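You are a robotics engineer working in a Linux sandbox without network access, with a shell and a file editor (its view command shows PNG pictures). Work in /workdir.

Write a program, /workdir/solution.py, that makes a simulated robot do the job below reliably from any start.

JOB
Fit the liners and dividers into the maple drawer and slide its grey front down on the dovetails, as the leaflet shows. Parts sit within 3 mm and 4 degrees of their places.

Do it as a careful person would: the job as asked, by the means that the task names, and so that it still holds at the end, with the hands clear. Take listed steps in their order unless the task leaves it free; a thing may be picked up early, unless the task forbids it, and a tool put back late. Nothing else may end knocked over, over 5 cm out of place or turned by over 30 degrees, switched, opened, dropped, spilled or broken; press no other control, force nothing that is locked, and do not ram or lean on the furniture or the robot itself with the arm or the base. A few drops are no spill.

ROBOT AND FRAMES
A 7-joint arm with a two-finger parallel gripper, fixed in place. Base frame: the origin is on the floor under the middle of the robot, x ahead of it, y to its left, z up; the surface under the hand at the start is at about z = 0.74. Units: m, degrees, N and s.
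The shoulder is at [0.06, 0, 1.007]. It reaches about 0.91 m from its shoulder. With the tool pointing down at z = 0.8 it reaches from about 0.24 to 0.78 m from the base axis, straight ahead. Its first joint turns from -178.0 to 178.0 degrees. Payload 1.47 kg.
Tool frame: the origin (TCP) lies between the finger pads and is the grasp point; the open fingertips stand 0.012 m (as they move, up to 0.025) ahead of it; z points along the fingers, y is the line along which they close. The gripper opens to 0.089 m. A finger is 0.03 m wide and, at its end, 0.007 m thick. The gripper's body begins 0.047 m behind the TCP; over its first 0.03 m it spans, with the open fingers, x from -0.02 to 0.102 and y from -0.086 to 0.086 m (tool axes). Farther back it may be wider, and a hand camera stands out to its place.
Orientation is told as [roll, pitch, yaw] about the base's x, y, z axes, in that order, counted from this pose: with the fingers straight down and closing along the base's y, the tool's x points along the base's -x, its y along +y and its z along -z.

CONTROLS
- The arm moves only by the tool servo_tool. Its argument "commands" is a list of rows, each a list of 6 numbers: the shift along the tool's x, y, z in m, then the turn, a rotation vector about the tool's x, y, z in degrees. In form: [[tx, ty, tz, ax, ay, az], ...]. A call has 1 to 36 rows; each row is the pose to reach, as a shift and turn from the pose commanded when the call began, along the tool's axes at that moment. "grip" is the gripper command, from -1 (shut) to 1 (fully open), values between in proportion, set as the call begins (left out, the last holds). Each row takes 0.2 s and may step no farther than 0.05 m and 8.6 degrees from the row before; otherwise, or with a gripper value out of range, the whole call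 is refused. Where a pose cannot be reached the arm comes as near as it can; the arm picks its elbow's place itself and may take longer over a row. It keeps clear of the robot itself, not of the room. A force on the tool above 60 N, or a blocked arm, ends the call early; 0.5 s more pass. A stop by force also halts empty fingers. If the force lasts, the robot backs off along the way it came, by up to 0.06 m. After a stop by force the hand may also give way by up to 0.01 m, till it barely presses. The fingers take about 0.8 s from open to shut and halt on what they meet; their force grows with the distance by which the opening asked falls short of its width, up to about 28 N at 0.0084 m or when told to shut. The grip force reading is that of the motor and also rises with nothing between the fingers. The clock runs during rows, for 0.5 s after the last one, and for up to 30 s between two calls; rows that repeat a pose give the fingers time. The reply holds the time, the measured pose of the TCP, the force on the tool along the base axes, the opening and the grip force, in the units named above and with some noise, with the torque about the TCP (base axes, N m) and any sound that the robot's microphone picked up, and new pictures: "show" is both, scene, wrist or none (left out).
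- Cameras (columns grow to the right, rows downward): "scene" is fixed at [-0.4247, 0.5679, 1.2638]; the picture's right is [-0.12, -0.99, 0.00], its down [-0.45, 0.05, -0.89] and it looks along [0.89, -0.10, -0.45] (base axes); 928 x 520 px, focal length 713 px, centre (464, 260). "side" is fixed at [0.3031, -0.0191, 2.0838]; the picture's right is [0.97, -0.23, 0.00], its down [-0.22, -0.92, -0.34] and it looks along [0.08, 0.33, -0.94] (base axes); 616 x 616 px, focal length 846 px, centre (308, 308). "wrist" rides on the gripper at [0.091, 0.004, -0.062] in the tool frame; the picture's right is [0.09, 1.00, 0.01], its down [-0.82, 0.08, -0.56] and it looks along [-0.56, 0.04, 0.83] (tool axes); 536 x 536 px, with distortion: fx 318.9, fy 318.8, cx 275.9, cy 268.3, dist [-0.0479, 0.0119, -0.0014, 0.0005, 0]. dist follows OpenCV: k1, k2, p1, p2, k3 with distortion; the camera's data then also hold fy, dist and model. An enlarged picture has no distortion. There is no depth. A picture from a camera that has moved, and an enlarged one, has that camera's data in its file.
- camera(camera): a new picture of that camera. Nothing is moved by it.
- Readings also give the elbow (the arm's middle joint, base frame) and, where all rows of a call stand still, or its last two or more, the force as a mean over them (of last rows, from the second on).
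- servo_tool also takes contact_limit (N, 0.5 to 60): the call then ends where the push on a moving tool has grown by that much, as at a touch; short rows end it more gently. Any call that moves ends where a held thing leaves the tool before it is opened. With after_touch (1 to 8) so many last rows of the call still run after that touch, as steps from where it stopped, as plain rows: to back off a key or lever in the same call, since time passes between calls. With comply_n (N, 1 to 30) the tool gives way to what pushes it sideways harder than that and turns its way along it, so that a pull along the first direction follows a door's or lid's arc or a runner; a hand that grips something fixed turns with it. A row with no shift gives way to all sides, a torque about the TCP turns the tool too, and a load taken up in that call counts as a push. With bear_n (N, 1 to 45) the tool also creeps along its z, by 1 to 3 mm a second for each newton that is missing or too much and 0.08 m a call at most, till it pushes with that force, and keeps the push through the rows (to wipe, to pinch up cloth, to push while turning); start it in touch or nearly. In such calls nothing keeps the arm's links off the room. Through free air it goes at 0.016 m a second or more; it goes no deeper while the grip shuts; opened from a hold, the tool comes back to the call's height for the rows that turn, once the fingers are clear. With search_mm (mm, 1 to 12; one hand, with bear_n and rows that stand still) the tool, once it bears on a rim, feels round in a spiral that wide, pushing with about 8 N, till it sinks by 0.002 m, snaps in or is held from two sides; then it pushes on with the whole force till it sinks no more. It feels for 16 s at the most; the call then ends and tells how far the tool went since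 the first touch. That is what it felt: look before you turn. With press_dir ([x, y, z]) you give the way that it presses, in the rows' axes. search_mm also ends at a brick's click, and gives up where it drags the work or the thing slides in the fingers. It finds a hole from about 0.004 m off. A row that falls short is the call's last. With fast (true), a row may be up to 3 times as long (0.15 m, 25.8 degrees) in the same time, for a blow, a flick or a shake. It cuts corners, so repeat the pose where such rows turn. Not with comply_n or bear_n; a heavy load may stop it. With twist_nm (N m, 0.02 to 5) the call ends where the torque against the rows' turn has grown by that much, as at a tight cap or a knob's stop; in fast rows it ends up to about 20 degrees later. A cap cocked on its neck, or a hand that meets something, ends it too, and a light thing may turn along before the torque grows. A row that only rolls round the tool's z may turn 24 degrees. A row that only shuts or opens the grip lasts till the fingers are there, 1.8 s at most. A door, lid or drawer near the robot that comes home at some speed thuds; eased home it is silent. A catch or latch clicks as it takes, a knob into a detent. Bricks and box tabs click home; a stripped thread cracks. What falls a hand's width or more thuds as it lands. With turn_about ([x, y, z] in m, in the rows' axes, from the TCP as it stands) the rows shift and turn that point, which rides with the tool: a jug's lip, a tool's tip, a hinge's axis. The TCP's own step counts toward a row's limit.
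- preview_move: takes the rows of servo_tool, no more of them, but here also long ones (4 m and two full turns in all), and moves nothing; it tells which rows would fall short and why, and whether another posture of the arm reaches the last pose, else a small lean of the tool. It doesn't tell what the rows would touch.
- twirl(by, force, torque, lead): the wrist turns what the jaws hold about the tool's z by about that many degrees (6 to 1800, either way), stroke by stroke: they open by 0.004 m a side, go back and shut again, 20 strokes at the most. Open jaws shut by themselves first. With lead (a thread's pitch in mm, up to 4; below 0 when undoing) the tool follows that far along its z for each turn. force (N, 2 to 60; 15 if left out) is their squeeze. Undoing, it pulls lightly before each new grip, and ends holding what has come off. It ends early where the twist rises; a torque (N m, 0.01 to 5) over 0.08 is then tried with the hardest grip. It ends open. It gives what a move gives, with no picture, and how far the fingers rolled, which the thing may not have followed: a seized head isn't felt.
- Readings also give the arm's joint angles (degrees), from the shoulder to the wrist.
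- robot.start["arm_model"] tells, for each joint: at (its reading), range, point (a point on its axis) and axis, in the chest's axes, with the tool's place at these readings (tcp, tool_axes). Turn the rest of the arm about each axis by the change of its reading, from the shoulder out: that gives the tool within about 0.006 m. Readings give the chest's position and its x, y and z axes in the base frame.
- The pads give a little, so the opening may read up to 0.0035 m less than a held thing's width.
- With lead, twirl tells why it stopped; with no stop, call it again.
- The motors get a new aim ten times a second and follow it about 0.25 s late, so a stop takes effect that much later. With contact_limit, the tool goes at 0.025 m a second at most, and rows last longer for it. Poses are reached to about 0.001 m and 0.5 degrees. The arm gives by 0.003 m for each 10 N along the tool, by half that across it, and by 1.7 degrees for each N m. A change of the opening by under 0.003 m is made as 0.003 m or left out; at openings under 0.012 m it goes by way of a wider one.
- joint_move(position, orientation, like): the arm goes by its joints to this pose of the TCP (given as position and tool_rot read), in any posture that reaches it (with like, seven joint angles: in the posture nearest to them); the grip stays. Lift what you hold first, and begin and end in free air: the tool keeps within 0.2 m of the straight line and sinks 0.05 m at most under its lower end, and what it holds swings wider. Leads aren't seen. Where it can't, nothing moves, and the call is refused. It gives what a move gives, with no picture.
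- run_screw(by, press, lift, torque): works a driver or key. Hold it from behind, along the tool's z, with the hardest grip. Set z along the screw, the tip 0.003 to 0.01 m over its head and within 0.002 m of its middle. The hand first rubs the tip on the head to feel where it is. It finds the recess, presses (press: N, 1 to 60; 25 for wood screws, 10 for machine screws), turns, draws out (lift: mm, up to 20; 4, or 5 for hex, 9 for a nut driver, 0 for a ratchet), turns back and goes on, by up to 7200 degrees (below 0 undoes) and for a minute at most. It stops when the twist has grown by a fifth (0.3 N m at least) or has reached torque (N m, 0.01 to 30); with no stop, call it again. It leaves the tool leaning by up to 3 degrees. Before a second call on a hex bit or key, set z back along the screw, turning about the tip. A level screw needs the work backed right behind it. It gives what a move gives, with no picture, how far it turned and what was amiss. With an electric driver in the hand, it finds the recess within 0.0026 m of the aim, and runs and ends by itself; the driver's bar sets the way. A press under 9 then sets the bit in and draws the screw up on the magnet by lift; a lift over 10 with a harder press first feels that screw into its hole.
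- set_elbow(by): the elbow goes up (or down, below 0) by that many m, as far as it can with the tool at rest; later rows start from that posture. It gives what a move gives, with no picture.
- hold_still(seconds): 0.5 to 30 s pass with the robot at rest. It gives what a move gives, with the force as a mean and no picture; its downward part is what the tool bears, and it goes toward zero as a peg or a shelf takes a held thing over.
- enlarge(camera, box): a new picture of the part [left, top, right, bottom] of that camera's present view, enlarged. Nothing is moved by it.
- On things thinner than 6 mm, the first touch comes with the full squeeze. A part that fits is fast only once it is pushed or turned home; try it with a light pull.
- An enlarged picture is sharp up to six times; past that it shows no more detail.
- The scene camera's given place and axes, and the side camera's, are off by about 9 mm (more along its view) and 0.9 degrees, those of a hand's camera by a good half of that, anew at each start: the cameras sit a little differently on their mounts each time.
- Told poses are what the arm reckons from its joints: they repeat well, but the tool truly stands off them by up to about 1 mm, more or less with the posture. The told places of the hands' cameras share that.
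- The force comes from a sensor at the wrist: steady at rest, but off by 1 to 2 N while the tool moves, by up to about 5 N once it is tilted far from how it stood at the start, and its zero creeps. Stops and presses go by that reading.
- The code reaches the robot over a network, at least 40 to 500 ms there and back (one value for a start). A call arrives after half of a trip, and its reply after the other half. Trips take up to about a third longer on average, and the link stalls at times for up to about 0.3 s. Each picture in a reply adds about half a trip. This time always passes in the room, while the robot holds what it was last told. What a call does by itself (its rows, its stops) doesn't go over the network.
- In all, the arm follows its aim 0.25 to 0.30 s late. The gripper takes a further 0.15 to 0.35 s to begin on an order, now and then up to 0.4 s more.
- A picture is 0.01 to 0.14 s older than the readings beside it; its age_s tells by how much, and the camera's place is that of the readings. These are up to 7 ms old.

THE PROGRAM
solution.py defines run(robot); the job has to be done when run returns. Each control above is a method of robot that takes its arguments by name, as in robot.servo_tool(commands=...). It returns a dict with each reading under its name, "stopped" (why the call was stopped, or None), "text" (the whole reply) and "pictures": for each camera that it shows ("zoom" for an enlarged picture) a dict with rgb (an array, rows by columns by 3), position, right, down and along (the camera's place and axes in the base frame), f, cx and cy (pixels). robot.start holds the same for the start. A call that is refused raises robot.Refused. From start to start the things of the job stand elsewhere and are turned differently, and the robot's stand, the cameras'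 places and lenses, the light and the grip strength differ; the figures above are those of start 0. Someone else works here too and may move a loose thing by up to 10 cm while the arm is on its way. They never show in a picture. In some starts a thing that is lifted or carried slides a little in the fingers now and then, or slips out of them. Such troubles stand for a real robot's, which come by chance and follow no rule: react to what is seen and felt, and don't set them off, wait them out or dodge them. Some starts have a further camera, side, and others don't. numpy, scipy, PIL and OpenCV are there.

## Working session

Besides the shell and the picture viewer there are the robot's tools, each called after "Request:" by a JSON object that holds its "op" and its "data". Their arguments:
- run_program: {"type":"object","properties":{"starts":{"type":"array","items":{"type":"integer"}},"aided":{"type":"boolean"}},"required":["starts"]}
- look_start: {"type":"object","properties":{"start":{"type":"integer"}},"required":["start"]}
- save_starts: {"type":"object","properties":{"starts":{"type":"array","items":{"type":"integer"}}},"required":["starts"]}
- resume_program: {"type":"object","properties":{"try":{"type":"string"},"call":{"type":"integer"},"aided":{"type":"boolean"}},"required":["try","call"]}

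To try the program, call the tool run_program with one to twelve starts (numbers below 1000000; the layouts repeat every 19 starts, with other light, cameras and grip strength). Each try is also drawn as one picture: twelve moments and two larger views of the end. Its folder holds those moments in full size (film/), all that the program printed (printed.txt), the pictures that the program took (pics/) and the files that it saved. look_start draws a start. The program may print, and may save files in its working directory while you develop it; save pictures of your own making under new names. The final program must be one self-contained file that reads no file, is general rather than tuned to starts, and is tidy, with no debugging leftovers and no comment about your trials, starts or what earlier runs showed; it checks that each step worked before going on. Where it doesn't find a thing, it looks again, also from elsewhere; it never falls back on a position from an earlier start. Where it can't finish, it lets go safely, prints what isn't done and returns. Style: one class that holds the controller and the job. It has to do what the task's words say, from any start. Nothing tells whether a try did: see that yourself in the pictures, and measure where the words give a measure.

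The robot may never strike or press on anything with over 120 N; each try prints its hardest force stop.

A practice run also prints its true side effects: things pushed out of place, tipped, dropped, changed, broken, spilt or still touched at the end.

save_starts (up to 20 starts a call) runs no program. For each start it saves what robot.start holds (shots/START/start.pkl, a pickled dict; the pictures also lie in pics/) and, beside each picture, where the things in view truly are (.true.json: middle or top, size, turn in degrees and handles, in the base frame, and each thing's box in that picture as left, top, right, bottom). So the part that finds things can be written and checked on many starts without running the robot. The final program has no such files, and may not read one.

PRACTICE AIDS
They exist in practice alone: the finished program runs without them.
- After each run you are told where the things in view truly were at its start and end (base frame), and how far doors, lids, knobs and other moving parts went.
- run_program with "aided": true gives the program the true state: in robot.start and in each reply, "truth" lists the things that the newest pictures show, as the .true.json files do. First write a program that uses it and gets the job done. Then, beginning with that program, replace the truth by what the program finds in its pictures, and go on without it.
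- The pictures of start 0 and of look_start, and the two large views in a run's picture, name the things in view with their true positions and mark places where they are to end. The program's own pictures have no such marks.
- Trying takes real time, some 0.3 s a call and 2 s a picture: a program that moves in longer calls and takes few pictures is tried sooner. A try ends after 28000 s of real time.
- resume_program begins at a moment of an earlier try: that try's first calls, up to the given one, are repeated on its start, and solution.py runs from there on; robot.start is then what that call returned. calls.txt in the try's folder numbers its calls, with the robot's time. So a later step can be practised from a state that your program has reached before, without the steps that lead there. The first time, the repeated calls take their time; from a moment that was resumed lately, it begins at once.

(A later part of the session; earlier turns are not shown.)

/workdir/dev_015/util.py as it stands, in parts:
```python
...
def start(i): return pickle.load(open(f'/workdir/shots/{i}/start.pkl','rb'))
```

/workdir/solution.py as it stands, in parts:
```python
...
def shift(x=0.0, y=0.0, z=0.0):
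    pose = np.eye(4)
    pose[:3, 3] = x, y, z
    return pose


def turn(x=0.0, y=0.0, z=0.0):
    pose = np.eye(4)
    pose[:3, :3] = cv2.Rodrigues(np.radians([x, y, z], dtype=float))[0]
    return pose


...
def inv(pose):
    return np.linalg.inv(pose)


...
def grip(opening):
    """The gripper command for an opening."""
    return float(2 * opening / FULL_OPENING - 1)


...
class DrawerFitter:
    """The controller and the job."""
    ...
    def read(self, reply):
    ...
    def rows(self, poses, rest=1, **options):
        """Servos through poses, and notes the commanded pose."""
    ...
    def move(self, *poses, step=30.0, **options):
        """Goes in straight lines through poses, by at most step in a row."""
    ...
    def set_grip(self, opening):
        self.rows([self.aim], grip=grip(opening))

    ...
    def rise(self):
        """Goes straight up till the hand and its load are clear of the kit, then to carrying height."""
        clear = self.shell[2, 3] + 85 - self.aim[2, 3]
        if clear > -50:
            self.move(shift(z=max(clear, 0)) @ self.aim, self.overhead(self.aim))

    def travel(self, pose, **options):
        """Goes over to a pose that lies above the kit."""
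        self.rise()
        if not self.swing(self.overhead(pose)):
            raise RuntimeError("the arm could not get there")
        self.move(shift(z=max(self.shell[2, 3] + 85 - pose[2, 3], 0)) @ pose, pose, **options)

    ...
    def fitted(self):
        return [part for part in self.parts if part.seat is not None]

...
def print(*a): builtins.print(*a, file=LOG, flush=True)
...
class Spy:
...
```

```bash
cd /workdir/dev && cat p5_stray.py; cat spy.py tail_a.py tail_drop.py build.sh
```

```text
    # Finding a part that has gone astray

    def place(self, part):
        return part.pose if part.seat is None else self.shell @ part.seat

    def cells(self, points):
        """Where points lie on a height map."""
        return (points[..., :2] - self.bench[:2, 3]) / MAP_CELL + MAP_SIZE / 2

    def above(self, heights, points):
        """How far points lie above a height map."""
        x, y = np.moveaxis((self.cells(points) + 0.5).astype(int).clip(0, MAP_SIZE - 1), -1, 0)
        return points[..., 2] - heights[y, x]

    def slot(self, part):
        """The frame on the floor of a part's slot, in the middle of its rack."""
        mates = [(inv(part.home) @ other.home)[:2, 3] for other in self.parts if other.kind in BOARDS]
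        middle = np.median([x for x, _ in sorted(mates, key=lambda mate: abs(mate[1]))[:4]])
        return part.home @ shift(middle, 0, -2 * self.half(part.kind)[2])

    def relief(self):
        """A height map of the table, the shell, the racks and the parts whose places are known."""
        blocks = [(self.shell, block) for block in SHELL_BLOCKS]
        for part in self.parts:
            slot = self.slot(part)
            blocks += [(slot, block) for block in RACK_BLOCKS.get(part.kind, RACK_BLOCKS["board"])]
            if not part.astray:
                blocks.append((self.place(part), (0, SIZES[part.kind][0] / 2, 0, SIZES[part.kind][1] / 2, 0)))
        tops = [apply(frame, self.scale * np.array([(x0, y0, z), (x1, y0, z), (x1, y1, z), (x0, y1, z)]) * mirror)
                for frame, (x0, x1, y0, y1, z) in blocks for mirror in product((1, -1), (1, -1), (1,))]
        depth, width, height = LEAFLET
        tops += [apply(self.leaflet, sides(rectangle(depth * (1.2 - share), width / 2), height * share)[:, 0] + (1.2 * depth, 0, 0))
                 for share in np.linspace(0, 1, 60)]
        heights = np.full((MAP_SIZE, MAP_SIZE), self.shell[2, 3] - SHELL_HEIGHT * self.scale, np.float32)
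        for top in sorted(tops, key=lambda top: top[0, 2]):
            cv2.fillConvexPoly(heights, np.round(self.cells(top)).astype(np.int32), top[0, 2])
        return heights

    def sketch(self, shot, heights):
        """Adds to a shot its straight edges, their distance maps by direction, and the lowest heights in sight."""
        shot.camera = shot.told @ self.correction
        shot.valid = cv2.erode(np.isfinite(shot.image[..., 0]).astype(np.uint8), np.ones((7, 7)), borderValue=0) > 0
        layers = (255 * (np.nan_to_num(shot.image) / 255) ** 0.6).astype(np.uint8)
        detector = cv2.createLineSegmentDetector(cv2.LSD_REFINE_STD, 0.8, 0.8, 0.8)
        found = [detector.detect(np.ascontiguousarray(layers[..., k]))[0] for k in (0, 2)]
        ends = np.concatenate([np.empty((0, 1, 4))] + [lines for lines in found if lines is not None]).reshape(-1, 2, 2)
        (x, y), along = ends.mean(axis=1).astype(int).T, ends[:, 1] - ends[:, 0]
        length = np.linalg.norm(along, axis=1)
        spots = ends[:, :1] + np.linspace(0, 1, 9)[:, None] * along[:, None]
        across = (2 * along[:, ::-1] * (1, -1) / length[:, None])[:, None]
        left, right = (np.log(cv2.remap(shot.image, np.float32(spots + side), None, cv2.INTER_LINEAR).mean(axis=1) + 20)
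                       for side in (across, -across))
        length *= shot.valid[y, x] & (np.abs(left - right).max(axis=1) > CONTRAST)
        pixel = (shot.camera[2, 3] - self.shell[2, 3]) / shot.focal[0]
        blank = np.ones((DIRECTIONS, *shot.valid.shape), np.uint8)
        for (a, b), angle in zip(np.round(ends[length > 7]).astype(int), heading(along[length > 7].T)):
            for k in (0, 1):
                cv2.line(blank[int(angle % 180 * DIRECTIONS / 180 + k) % DIRECTIONS], a.tolist(), b.tolist(), 0)
        shot.gaps = np.array([pixel * cv2.distanceTransform(layer, cv2.DIST_L2, 3).clip(0, 99) for layer in blank], np.float16)
        rays = self.rays(shot, ends[np.argsort(-length)[:min(400, np.count_nonzero(length))]]) @ shot.camera[:3, :3].T
        shot.lines = rays

    @staticmethod
    def rays(shot, spots):
        """The rays, in the camera's frame, through spots of its picture."""
        flat = ((spots - shot.centre) / shot.focal).reshape(-1, 1, 2)
        flat = cv2.undistortPoints(flat, np.eye(3), shot.dist).reshape(spots.shape)
        return np.concatenate([flat, np.ones_like(flat[..., :1])], axis=-1)

    def support(self, shots, pieces, blur, facing=lambda eye: 1.0):
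        """In what share of the sketched shots each piece of edge shows, and in what share it should."""
        total, count, middle = 0.0, 0.0, pieces.mean(axis=-2)
        for shot in shots:
            ends = pixels(shot, apply(inv(shot.camera), pieces))
            x, y = np.moveaxis((ends.mean(axis=-2) + 0.5).astype(int).clip(0, shot.size - 1), -1, 0)
            angle = heading(np.moveaxis(ends[..., 1, :] - ends[..., 0, :], -1, 0))
            gaps = shot.gaps[np.round(angle * DIRECTIONS / 180).astype(int) % DIRECTIONS, y, x].astype(np.float32)
            due = facing(shot.camera[:3, 3]) * (self.above(shot.horizon, middle) > 0)
            total = total + due * shot.valid[y, x] * np.exp(-0.5 * (gaps / blur) ** 2)
            count = count + due * np.maximum(shot.valid[y, x], 0.2)
        return total / len(shots), count / len(shots)

    def horizon(self, heights, eye):
        """The map of the lowest heights that can be seen from a place and are clear of known things."""
        heights = cv2.dilate(heights, np.ones((3, 3))) + 2
        lowest = heights
        for share in np.arange(0.01, 0.3, 0.01):
            matrix = np.c_[(1 - share) * np.eye(2), share * self.cells(eye)]
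            nearer = cv2.warpAffine(heights, matrix, heights.shape, flags=cv2.WARP_INVERSE_MAP)
            lowest = np.maximum(lowest, (nearer - share * eye[2]) / (1 - share))
        return lowest.astype(np.float32)

    def strange_lines(self, shots, longest):
        """Straight edges in space that belong to nothing known, the clearest first."""
        lines = [np.empty((0, 2, 3))]
        for a, b in combinations(shots, 2):
            eye, normals = a.camera[:3, 3], np.cross(b.lines[:, 0], b.lines[:, 1])
            depth = (normals @ (b.camera[:3, 3] - eye)) / (a.lines @ normals.T + 1e-12)
            ends = eye + np.moveaxis(depth, 2, 0)[..., None] * a.lines
            length = np.linalg.norm(ends[:, :, 1] - ends[:, :, 0], axis=-1)
            sight = ends.mean(axis=2) - b.camera[:3, 3]
            between = (np.cross(b.lines[:, :1], sight) * np.cross(sight, b.lines[:, 1:])).sum(axis=-1) > 0
            low = (np.abs(ends[..., 2] - self.shell[2, 3]) < SHELL_HEIGHT + 5).all(axis=-1)
            lines.append(ends[between & low & (length > 20) & (length < longest + 5)])
        lines = np.concatenate(lines)
        points = lines[:, :1] + np.linspace(0, 1, 7)[:, None] * (lines[:, 1:] - lines[:, :1])
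        total, count = self.support(shots, np.stack([points[:, :-1], points[:, 1:]], axis=2), 0.8)
        scores = total.sum(axis=1) / (count.sum(axis=1) + 2) * np.linalg.norm(lines[:, 1] - lines[:, 0], axis=1) ** 0.1
        return lines[best_apart(scores, lines.mean(axis=1), 6, 60)]

    def evidence(self, shots, kind, poses, pieces, blur):
        """The support for pieces of edge on a part, for each pose of its middle, and where the pieces then lie."""
        middle = pieces.mean(axis=1)
        outward = np.sign(middle) * (np.abs(middle) > self.half(kind) - 0.01)
        turns, places = poses[:, :3, :3], poses[:, None, :3, 3]

        def facing(eye):
            """An edge between two faces that are both in sight counts for less."""
            return np.array([0, 1, 0.4])[(((eye - places) @ turns - middle) * outward > 0).sum(axis=-1)]

        placed = (pieces.reshape(-1, 3) @ turns.transpose(0, 2, 1) + places).reshape(len(poses), -1, 2, 3)
        return *self.support(shots, placed, blur, facing), placed.mean(axis=2)

    def rate(self, shots, heights, kind, poses, blur):
        """How well the shots bear out all four sides of a part, for each of these poses of its middle."""
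        pieces, half = wire_frame(kind) * self.scale, self.half(kind)
        total, count, points = self.evidence(shots, kind, poses, pieces, blur)
        rims = np.transpose([way * pieces[..., axis].mean(axis=1) > half[axis] - 0.01
                             for axis, way in product((0, 2), (1, -1))])
        rims = rims / rims.sum(axis=0)
        shares = (total @ rims + 0.02) / (count @ rims + 0.04)
        clear = self.above(heights, points)
        buried, afloat = (clear < -3).mean(axis=1), np.clip(clear.min(axis=1) - 6, 0, 20)
        return np.exp(np.log(shares).mean(axis=1)) - 2 * buried - 0.02 * afloat

    def polish(self, shots, heights, kind, pose, blurs):
        """Improves a pose of a part's middle by rounds of trials.  Gives its rating and the pose."""
        rng, length = np.random.default_rng(0), SIZES[kind][0]
        spread = np.diag([length / 40, 0.6, 0.6, 2, 80 / length, 80 / length]) ** 2 * blurs[0] ** 2
        for blur in blurs:
            steps = rng.multivariate_normal(np.zeros(6), spread, 100)
            scores = self.rate(shots, heights, kind, pose @ np.array([twist(step) for step in steps]), blur)
            best = steps[np.argsort(-scores)[:12]]
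            pose, spread = pose @ twist(best.mean(axis=0)), (spread + best.T @ best / len(best)) / 2
        return self.rate(shots, heights, kind, pose[None], blurs[-1])[0], pose

    def spot(self, shots, kind):
        """The likeliest poses of a stray part's middle, with their ratings, the best first."""
        heights = self.relief()
        for shot in shots:
            self.sketch(shot, heights)
            shot.horizon = self.horizon(heights, shot.camera[:3, 3])
        heights = cv2.erode(heights, np.ones((5, 5)))
        x, y, z = self.half(kind)
        rolls = np.array([turn(x=roll) @ shift(0, side, z) for roll in range(0, 360, 6) for side in (y, -y)])
        guesses = []
        for a, b in self.strange_lines(shots, 2 * x):
            length = np.linalg.norm(b - a)
            frame = shift(*(a + b) / 2) @ turn(z=heading(b - a)) @ turn(y=np.degrees(np.arcsin((a - b)[2] / length)))
            poses = np.concatenate([frame @ shift(share * (x - length / 2)) @ rolls for share in np.linspace(-1, 1, 3 + int((2 * x - length) / 25))])
            scores = self.rate(shots, heights, kind, poses, 2.0)
            guesses.append((scores.max(), poses[scores.argmax()]))
        guesses.sort(key=lambda guess: -guess[0])
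        guesses = [self.polish(shots, heights, kind, pose, np.geomspace(2.5, 0.8, 12)) for _, pose in guesses[:20]]
        guesses.sort(key=lambda guess: -guess[0])
        guesses += [self.polish(shots, heights, kind, pose @ turn(y=quarter), np.geomspace(2, 0.8, 20))
                    for _, pose in guesses[:3] for quarter in ((0, 90) if x < 2 * z else (0,))]
        return sorted(guesses, key=lambda guess: -guess[0])

    def right_way_up(self, shots, kind, pose):
        """The pose of a divider's middle, turned over if its notches show on the wrong edge."""
        if kind not in NOTCHES:
            return pose
        places, edge = NOTCHES[kind]
        _, y, z = self.half(kind) * (1, 1, edge)
        cuts = self.scale * np.add.outer(places, (-GROOVE / 2, GROOVE / 2)).ravel()
        lines = np.concatenate([sides([(y, 0), (y, z), (-y, z), (-y, 0)], x)[:3, :, [2, 0, 1]] for x in cuts])
        poses = np.array([pose, pose @ turn(x=180)])
        total, count, _ = self.evidence(shots, kind, poses, chop(lines, 12, 1), 1.0)
        print(' way up', (total - 0.4 * count).sum(axis=1))  # DBG
        return poses[(total - 0.4 * count).sum(axis=1).argmax()]

    def examine(self, kind, pose):
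        """Looks closely from all round at a part whose middle is at about this pose.  Gives rating and pose."""
        shots = self.views(level(pose), AROUND, (self.half(kind)[0] + 25, 50))[1::2]
        score, pose = (self.spot(shots, kind) + [(0.0, pose)])[0]
        print(' examine', round(score, 2), untwist(inv(self.bench) @ pose), 'call', self.robot.n)  # DBG
        return score, self.right_way_up(shots, kind, pose)

    def hunt(self, part):
        """Searches the bench for a part, outward from the last mishap.  Gives the pose of its middle."""
        first = apply(inv(self.bench), self.mishap)[:2]
        others = sorted(product((-90, 90), range(-450, 451, 180)), key=lambda spot: np.linalg.norm(spot - first))
        for x, y in [first] + others:
            guesses = self.spot(self.views(self.bench @ shift(x, y, -20), AROUND, (125, 125)), part.kind)
            guesses = [guess for guess in guesses if guess[0] > 0.45]
            places = np.array([pose[:3, 3] for _, pose in guesses])
            for k in best_apart(np.array([score for score, _ in guesses]), places, 40, 2):
                print(' guess', (round(x), round(y)), round(guesses[k][0], 2), untwist(inv(self.bench) @ guesses[k][1]))  # DBG
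                score, pose = self.examine(part.kind, guesses[k][1])
                if score > 0.66:
                    return pose
        raise LookupError(f"a {part.kind} has fallen and was not found")

    # Standing a stray part up again

    def free_slots(self, part):
        """The empty slots for boards in which the hand has room, the nearest to a part's own first."""
        slots = [self.slot(other) for other in self.parts
                 if other.kind in BOARDS and (other is part or other.seat is not None)]
        loose = [other.pose for other in self.parts if other is not part and other.seat is None]
        slots = [slot for slot in slots
                 if not self.crowded(slot) and all(abs((inv(slot) @ pose)[1, 3]) > 15 for pose in loose)]
        return sorted(slots, key=lambda slot: np.linalg.norm((slot - part.home)[:3, 3]))

    def stands(self, part, on_end):
        """Poses of a part's middle in which it stands on a rack, either upright or on one end."""
        x, _, z = self.half(part.kind)
        short = part.kind == "short divider"
        if on_end:
            posts, tips = (0,) if short else (-62, 62), [shift(z=x) @ turn(y=tip) for tip in (90, -90)]
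        else:
            posts, tips = (0,), [shift(z=z) @ turn(x=tip) for tip in ((0,) if part.kind in NOTCHES else (0, 180))]
        return [slot @ shift(post * self.scale) @ turn(z=way) @ tip for slot in self.free_slots(part)[:4]
                for post in posts for way in range(0, 360, 45 if short else 180) for tip in tips]

    def has_room(self, heights, tool, opening):
        """Whether the hand, opened this far, is clear of all that is known on its way in to a pose."""
        return all(self.above(heights, apply(tool @ shift(z=-back), hand(round(opening)))).min() > 0
                   for back in (0, BACK / 2, BACK))

    def in_reach(self, tool):
        """Whether the arm can come down to a pose in one easy posture."""
        poses = tool, shift(z=60) @ tool @ shift(z=-BACK), self.overhead(tool, HIGH)
        joints, awkward = zip(*(self.posture(pose) for pose in poses))
        return (max(awkward) < 40 and awkward[0] < 15 and np.ptp(joints, axis=0).max() < 130
                and not any(self.near_leaflet(pose) for pose in poses))

    def holds(self, heights, kind, middle):
        """Ways to take a part at this pose: cost, the tool's pose on its middle, and the width held."""
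        half, found = self.half(kind), []
        pad = np.array(list(product(np.arange(-14, 15, 2.0), [0], np.arange(-14, 22.1, 1.5))))
        corners = wire_frame(kind).reshape(-1, 3) * self.scale
        for frame, angle, way in product((turn(), turn(x=90), turn(y=90) @ turn(x=90)), range(0, 360, 15), (0, 180)):
            facing = frame @ turn(y=angle) @ turn(z=way)
            x, y, z = np.abs(half @ frame[:3, :3])
            if 2 * y > 60 or tilt(middle @ facing) > 56 or not self.in_reach(middle @ facing):
                continue
            for along in np.linspace(-x, x, 7 + int(x / 10)):
                spots = apply(frame, [(along, 0, deep) for deep in np.arange(-z - 12, z + 12)]) - 22 * facing[:3, 2]
                area = 3.0 * (np.abs(spots[:, None] + apply(facing, pad)) < half).all(axis=2).sum(axis=1)
                costs = 1000 / (area + 1) + (along / 25) ** 2 + (tilt(middle @ facing) / 25) ** 2
                wood = (corners - spots[:, None]) @ facing[:3, :3]
                for low, high in BODY_BOXES:
                    costs += 100 * ((wood > np.subtract(low, 8)) & (wood < np.add(high, 8))).all(axis=2).any(axis=1)
                options = ((costs[k], shift(*spots[k]) @ facing, 2 * y) for k in np.argsort(costs) if costs[k] < 35)
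                found += islice((option for option in options if self.has_room(heights, middle @ option[1], 2 * y + 6)), 1)
        return found

    def transfers(self, heights, kind, middle, goals):
        """Yields the ways to carry a part from one pose to a goal, the best first: goal, hold and width."""
        options = [(cost + (tilt(goal @ hold) / 25) ** 2, goal, hold, width)
                   for cost, hold, width in self.holds(heights, kind, middle) for goal in goals
                   if tilt(goal @ hold) < 80]
        for _, goal, hold, width in sorted(options, key=lambda option: option[0]):
            if (self.has_room(heights, shift(z=-4) @ goal @ hold, width + 8)
                    and self.in_reach(goal @ hold) and self.in_reach(middle @ hold)):
                yield goal, hold, width

    def plan_rescue(self, heights, part, middle):
        """The transfers that stand a part upright: one, or two with a new hold while it stands on end."""
        upright = self.stands(part, False)
        for only in self.transfers(heights, part.kind, middle, upright):
            return [only]
        for first in islice(self.transfers(heights, part.kind, middle, self.stands(part, True)), 12):
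            for second in self.transfers(heights, part.kind, first[0], upright):
                return [first, second]
        return []

    def transfer(self, heights, middle, goal, hold, width):
        """Carries a part from one pose of its middle to another."""
        tool = middle @ hold
        spare = next((gap for gap in (36, 20, 12) if self.has_room(heights, tool, width + gap)), 6)
        self.travel(shift(z=40) @ tool @ shift(z=-BACK), HIGH, grip=grip(width + spare))
        self.move(tool @ shift(z=-BACK), tool, step=2.5, rest=0, contact_limit=3)
        short = (inv(self.aim) @ tool)[2, 3]
        print(' approach', round(tilt(tool)), round(tilt(goal @ hold)), spare, round(width), 'short', round(short, 1), self.joints, 'call', self.robot.n)  # DBG
        if np.linalg.norm((self.aim - tool)[:3, 3]) > 4:
            self.move(self.aim @ shift(z=short - BACK))
            raise RuntimeError("something lay in the fingers' way")
        self.feel(self.aim @ shift(z=-1.5 * bool(self.reply["stopped"])))
        self.clasp(middle, width)
        self.move(shift(z=55) @ self.aim, step=4)
        try:
            self.set_down(goal, HIGH)
        finally:
            if self.held is not None:
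                self.set_down(middle, HIGH)

    def retrieve(self, part):
        """Finds a part that has gone astray and, if it has fallen, stands it on a rack again."""
        if self.locate(part):
            return
        if part.kind == "front":
            raise RuntimeError("it no longer stands in its rack")
        self.set_grip(THICK)
        middle = self.hunt(part)
        heights = cv2.dilate(self.relief(), np.ones((3, 3))) + 0.5
        plan = self.plan_rescue(heights, part, middle)
        if not plan:
            raise RuntimeError("it lies where the fingers can't get at it")
        for goal, hold, width in plan:
            self.transfer(heights, middle, goal, hold, width)
            middle = goal
        part.pose, part.ways = level(middle) @ shift(z=self.half(part.kind)[2]), (0, 180)
        if not self.locate(part):
            raise RuntimeError("it did not stand where it was put")

    # The job

    def retire(self):
        """Sets down whatever is still held, and takes the hand clear."""
        if self.held is not None:
            self.lower(self.shell[2, 3] - SHELL_HEIGHT * self.scale, self.feel(self.aim), 3.5, 3)
            self.let_go()
        if self.shell is not None:
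            self.rise()

    def run(self):
        steps = list(STEPS)
        try:
            self.survey()
            while steps:
                self.fit(*steps[0])
                steps.pop(0)
        except (RuntimeError, LookupError, self.robot.Refused) as error:
            print(traceback.format_exc()[-600:])  # DBG
            print(f"Stopped at the {steps[0][0]}: {error}.")
            print("Not fitted:", ", ".join(step[0] for step in steps))
        with suppress(RuntimeError, self.robot.Refused):
            self.retire()


import pickle, time, os, builtins, traceback, copy
LOG = open('log.txt', 'w')
def print(*a): builtins.print(*a, file=LOG, flush=True)
np.set_printoptions(precision=2, suppress=True, linewidth=200)
def STATE(j): return copy.deepcopy({k: v for k, v in vars(j).items() if k not in ('robot', 'reply', 'lens', 'mounts')})
class Spy:
    def __init__(s, r): s._r = r; s.start = r.start; s.Refused = r.Refused; s.log = []; s.j = None; s.out = open('log.pkl', 'wb'); pickle.dump(r.start, s.out); s.n = 0
    def __getattr__(s, n):
        def f(**k):
            tag = '/'.join(fr.name for fr in traceback.extract_stack()[:-1] if hasattr(DrawerFitter, fr.name))
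            st = STATE(s.j) if s.j else None
            try: r = getattr(s._r, n)(**k)
            except s.Refused as e:
                print('REFUSED', tag, n, str(e)[:150]); pickle.dump((tag, n, k, None, st), s.out); s.n += 1; raise
            pickle.dump((tag, n, k, r, st), s.out); s.out.flush(); s.n += 1
            return r
        return f
def record(j, spy, part, seat):
    """views along the path and around the true place"""
    j.held = None
    j.rise(); j.set_grip(0)
    a, b = part.pose[:3, 3], (j.shell @ seat)[:3, 3]
    F = shift(*((a + b) / 2)[:2], j.shell[2, 3] - 30) @ turn(z=heading(b - a)); d = np.linalg.norm((a - b)[:2]) / 2
    n0 = spy.n
    for x, y in ((-d, -60), (0, -60), (d, -60), (d, 60), (0, 60), (-d, 60)):
        if j.go_to_see(apply(F, [x * 0.8, y, 330]), apply(F, lattice(170, 170) + [x, 0, 0])): j.snap()
    known = [(p.kind, (j.shell @ p.seat if p.seat is not None else p.pose)[:3, 3]) for p in j.parts if p is not part]
    T = [t for t in j.reply['truth'] if part.kind in t['name']]
    t = max(T, key=lambda t: min([np.linalg.norm(1000 * np.array(t['centre']) + [0, 0, 24] - q) for k, q in known if k == part.kind] + [999]))
    c = 1000 * np.array(t['centre']); n1 = spy.n
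    G = shift(*c) @ turn(z=t['yaw']); h = j.box(part.kind)[1][0]
    j.views(G, [(60, 70, 240), (-60, 70, 240), (-60, -70, 240), (60, -70, 240)], (h + 15, 45))
    print('RECORD', j.parts.index(part) if False else [p is part for p in j.parts].index(True), n0, n1, spy.n, t)
    return c


def run(robot):
    spy = Spy(robot); j = spy.j = DrawerFitter(spy); t0 = time.time()
    try:
        j.survey()
        for step in STEPS:
            print('call', spy.n, 't', j.reply['time'], 'real', round(time.time() - t0))
            j.fit(*step)
    except Exception:
        print(traceback.format_exc()[-300:])
        print('call', spy.n, 't', j.reply['time'])
        if j.held is None: record(j, spy, *j.current)
def record(j, spy, part, seat):
    """views along the path and around the true place"""
    j.held = None
    j.rise(); j.set_grip(0)
    a, b = part.pose[:3, 3], (j.shell @ seat)[:3, 3]
    F = shift(*((a + b) / 2)[:2], j.shell[2, 3] - 30) @ turn(z=heading(b - a)); d = np.linalg.norm((a - b)[:2]) / 2
    n0 = spy.n
    for x, y in ((-d, -60), (0, -60), (d, -60), (d, 60), (0, 60), (-d, 60)):
        if j.go_to_see(apply(F, [x * 0.8, y, 330]), apply(F, lattice(170, 170) + [x, 0, 0])): j.snap()
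    known = [(p.kind, (j.shell @ p.seat if p.seat is not None else p.pose)[:3, 3]) for p in j.parts if p is not part]
    T = [t for t in j.reply['truth'] if part.kind in t['name']]
    t = max(T, key=lambda t: min([np.linalg.norm(1000 * np.array(t['centre']) + [0, 0, 24] - q) for k, q in known if k == part.kind] + [999]))
    c = 1000 * np.array(t['centre']); n1 = spy.n
    G = shift(*c) @ turn(z=t['yaw']); h = j.box(part.kind)[1][0]
    j.views(G, [(60, 70, 240), (-60, 70, 240), (-60, -70, 240), (60, -70, 240)], (h + 15, 45))
    print('RECORD', j.parts.index(part) if False else [p is part for p in j.parts].index(True), n0, n1, spy.n, t)
    return c



def drop(j, spy, step, rng):
    kind, x, y, yaw = step
    top = (SIZES["front"][2] - SHELL_HEIGHT if kind == "front" else -SUNK) * j.scale
    part, hold, seat = j.choose(kind, shift(x * j.scale, y * j.scale, top) @ turn(z=yaw))
    if 'liner' in kind: seat = seat @ shift(y=19)
    mode = rng.choice(['start', 'start', 'start', 'mid', 'seat'])
    try:
        j.pick(part, hold); j.rise()
        goal = j.shell @ seat @ inv(j.held); d = (goal - j.aim)[:3, 3] * (1, 1, 0); u = d / np.linalg.norm(d)
        if mode == 'seat':
            j.travel(shift(*rng.normal(size=2), rng.uniform(60, 130)) @ goal); j.held = None; j.set_grip(22)
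        else:
            if mode == 'mid': j.move(shift(*(d * rng.uniform(0.2, 0.8))) @ j.aim @ turn(z=rng.uniform(-25, 25)))
            v, w = rng.uniform(10, 30), rng.uniform(-4, 4); j.held = None
            j.rows([shift(*(u * v * k)) @ j.aim @ turn(z=w * k) for k in range(1, 6)], grip=grip(22))
    except RuntimeError as e:
        mode = str(e)
    print('DROP', kind, mode, spy.n)
    return part, seat


def run(robot):
    spy = Spy(robot); j = spy.j = DrawerFitter(spy); t0 = time.time()
    rng = np.random.default_rng(int(robot.start['pictures']['wrist']['rgb'].sum()))
    try:
        j.survey()
        k = rng.integers(0, 11)
        for step in STEPS[:k]:
            print('call', spy.n, 't', j.reply['time'], 'real', round(time.time() - t0))
            j.fit(*step)
        done = set()
        for step in STEPS[k:12]:
            if step[0] in done or (len(done) >= 2 and 'short' not in step[0]): continue
            done.add(step[0])
            part, seat = drop(j, spy, step, rng)
            record(j, spy, part, seat)
    except Exception:
        print(traceback.format_exc()[-300:])
        print('call', spy.n, 't', j.reply['time'])
        if j.held is None: record(j, spy, *j.current)
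#!/bin/bash
cd /workdir; cat dev/p[0-9]_*.py dev/spy.py dev/$1 > ${2:-solution.py}; cat dev/p[0-9]_*.py > dev/lib.py
```

```bash
cd /workdir/dev && cat > tail_run.py <<'EOF'


def run(robot):
    spy = Spy(robot); j = spy.j = DrawerFitter(spy)
    j.run()
    print('END', spy.n, j.reply['time'], len(j.fitted()))
    builtins.print('END', spy.n, j.reply['time'], len(j.fitted()))
EOF
cat > tail_drop.py <<'EOF'


def run(robot):
    spy = Spy(robot); j = spy.j = DrawerFitter(spy)
    rng = np.random.default_rng(int(robot.start['pictures']['wrist']['rgb'].sum()) + SEED)
    todo = set(rng.choice(12, NDROP, replace=False).tolist())
    insert = j.insert

    def dropper(part, seat):
        k = len(j.fitted())
        if k not in todo: return insert(part, seat)
        todo.discard(k)
        mode = rng.choice(['start', 'start', 'start', 'mid', 'mid', 'seat'])
        j.rise()
        goal = j.shell @ seat @ inv(j.held); d = (goal - j.aim)[:3, 3] * (1, 1, 0); u = d / np.linalg.norm(d)
        if mode == 'seat':
            j.travel(shift(*rng.normal(size=2), rng.uniform(60, 130)) @ goal); j.held = None; j.set_grip(22)
        else:
            if mode == 'mid': j.move(shift(*(d * rng.uniform(0.2, 0.8))) @ j.aim @ turn(z=rng.uniform(-25, 25)))
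            v, w = rng.uniform(10, 30), rng.uniform(-4, 4); j.held = None
            j.rows([shift(*(u * v * k)) @ j.aim @ turn(z=w * k) for k in range(1, 6)], grip=grip(22))
        j.rows([j.aim], grip=-1)
        print('DROP', k, part.kind, mode, 'call', spy.n)
        raise RuntimeError("it slipped out of the fingers")
    j.insert = dropper
    j.run()
    print('END', spy.n, j.reply['time'], len(j.fitted()))
    builtins.print('END', spy.n, j.reply['time'], len(j.fitted()))

SEED, NDROP = 0, 2
EOF
./build.sh tail_run.py && cd .. && python -c "import ast;ast.parse(open('solution.py').read())" && df -h /workdir | tail -1 && du -sh runs; ls runs | tail -5; cat /tmp/ts.sh; cat dev/t_plan.py dev/off.py dev/t_why.py
```

```text
/dev/vda        252G  9.5G   72G  12% /
7.3G	runs
015_start26
015_start27
015_start28
015_start29
015_start30
cd /workdir; dev/build.sh tail_a.py /tmp/x.py
export OMP_NUM_THREADS=1; (python3 dev/${2:-t_spot.py} $1 0 > /tmp/o0 2>&1 & python3 dev/${2:-t_spot.py} $1 1 > /tmp/o1 2>&1; wait); grep -q Traceback /tmp/o0 /tmp/o1 && tail -n 5 /tmp/o0 /tmp/o1 || sort /tmp/o0 /tmp/o1
import sys,os; sys.path.insert(0,'/workdir/dev')
from off import *
import lib
for f in FALLS[int(sys.argv[2])::2]:
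    j,p,D=fall(f); t=D['truth']; c=np.array(t['centre'])*1000; W=[]
    lib.print=lambda *a: W.append(a[1])
    S=D['near'][1::2]
    if sys.argv[1]=='new' or not os.path.exists(f'/tmp/pose_{f}.npy'):
        G=j.spot(S,p.kind); np.save(f'/tmp/pose_{f}.npy',j.right_way_up(S,p.kind,G[0][1]))
    M=np.load(f'/tmp/pose_{f}.npy'); t0=time.time()
    H=cv2.dilate(j.relief(), np.ones((3, 3))) + 0.5
    plan=j.plan_rescue(H,p,M); out=[]; m=M
    for goal,hold,w in plan: out.append('w%.0f x%.0f %.0f>%.0f'%(w,hold[0,3],tilt(m@hold),tilt(goal@hold))); m=goal
    print(f,p.kind[:5],'tilt',t['tilt'],round(180-tilt(M)),*W,'holds',len(j.holds(H,p.kind,M)),out,'%.1fs'%(time.time()-t0),flush=True)
import sys,time,glob; sys.path.insert(0,'/workdir/dev')
from util import *
from lib import *
from mont import mont
np.set_printoptions(precision=2,suppress=True,linewidth=200)
def load(run):
    D=pickle.load(open(f'/workdir/runs/{run}/log.pkl','rb'))
    j=DrawerFitter.__new__(DrawerFitter); vars(j).update(D['state']); j.robot=SimpleNamespace(start=D['start'])
    return j,D
def shots(j,D,tag,kind=('wrist','zoom')):
    out=[]
    for t,n,k,r in D['log']:
        if r and 'position' in r: j.read(r)
        if t==tag and r: out+=[j.develop(p) for c,p in r.get('pictures',{}).items() if c in kind]
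    return out
def u8(a,g=1): return (255*(np.nan_to_num(a).clip(0,255)/255)**g).astype('uint8')
def truth_pose(t,s):
    P=shift(t['centre'][0]*1000,t['centre'][1]*1000,t['foot_top_z'][1]*1000)@turn(z=t['yaw'])
    if 'shell' in t['name']: P=P@shift(0,4.4*s)
    if 'front' in t['name']: P=P@shift(0,13.6*s)
    return P
def load2(run):
    f=open(f'/workdir/runs/{run}/log.pkl','rb'); st=pickle.load(f); L=[]
    while True:
        try: L.append(pickle.load(f))
        except Exception: break
    return st,L
def at(st,L,n):
    """controller as it stood after call n"""
    j=DrawerFitter(SimpleNamespace(start=st)); vars(j).update(L[min(n+1,len(L)-1)][4]); return j
def pic(st,L,n):
    j=at(st,L,n); return j.develop(list(L[n][3]['pictures'].values())[0])
def calls(L,a=0,b=None):
    for n,(t,c,k,r,s) in list(enumerate(L))[a:b]:
        if r and 'position' in r: print(n,t.replace('/rows','').replace('fit/',''),len(k.get('commands',[])),'t',r['time'],'z',round(r['position'][2]*1000,1),'o',round(r['opening']*1000,1),'g',r['grasp_force'],'F',r.get('mean force',r['contact_force']),(r['stopped'] or '')[:90],r.get('sound',''))
        else: print(n,t,c)
def draw(j,shot,items,up=1,g=0.8):
    im=u8(shot.image,g); im=cv2.resize(im,None,fx=up,fy=up,interpolation=cv2.INTER_CUBIC)
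    for edges,col in items:
        for a,b in chop(edges,2.0,0):
            p=(pixels(shot,apply(inv(shot.told@j.correction),a))+0.5)*up-0.5
            if np.abs(p).max()<5000: cv2.circle(im,tuple(np.round(p*16).astype(int).tolist()),12,col,-1,cv2.LINE_AA,4)
    return im
def fall(name):
    D=pickle.load(open(f'/workdir/falls/{name}.pkl','rb')); j=DrawerFitter(SimpleNamespace(start=D['start'])); vars(j).update(D['state'])
    for s in D['far']+D['near']: s.image=s.image.astype(np.float32)
    for k,p in enumerate(j.parts):
        if not hasattr(p,'home'): p.home=p.pose
        p.astray = k==D['i'] or k in D['gone']
    j.leaflet=pickle.load(open('/workdir/dev/leaflets.pkl','rb'))[name.rsplit('_',1)[0]]; j.robot.n=0
    return j,j.parts[D['i']],D
FALLS=sorted(f.split('/')[-1][:-4] for f in glob.glob('/workdir/falls/*.pkl'))
import sys,os; sys.path.insert(0,'/workdir/dev')
from off import *
from collections import Counter
for f in sys.argv[1:]:
    j,p,D=fall(f); M=np.load(f'/tmp/pose_{f}.npy')
    H=cv2.dilate(j.relief(), np.ones((3, 3))) + 0.5
    def reach(tool): return [round(j.posture(pose)[1]) for pose in (tool, j.lifted(tool @ shift(z=-BACK), HIGH))]
    hs=j.holds(H,p.kind,M); print(f,len(j.free_slots(p)),'r',np.linalg.norm(M[:2,3]).round())
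    for c,h,w in hs[::4]:
        C=Counter()
        for end in (False,True):
            for g in j.stands(p,end):
                t=g@h
                if tilt(t)<80: C[int(end),'room' if not j.has_room(H,shift(z=-4)@t,w+8) else 'reach' if max(reach(t))>=12 else 'leaf' if j.near_leaflet(t) else 'OK']+=1
        print('  c%.0f w%.0f'%(c,w),h[:3,3].round(),'tilt',round(tilt(M@h)),'camz',round((M@h)[2,0],1),reach(M@h),j.posture(M@h)[0][3:].round(),dict(C))
```

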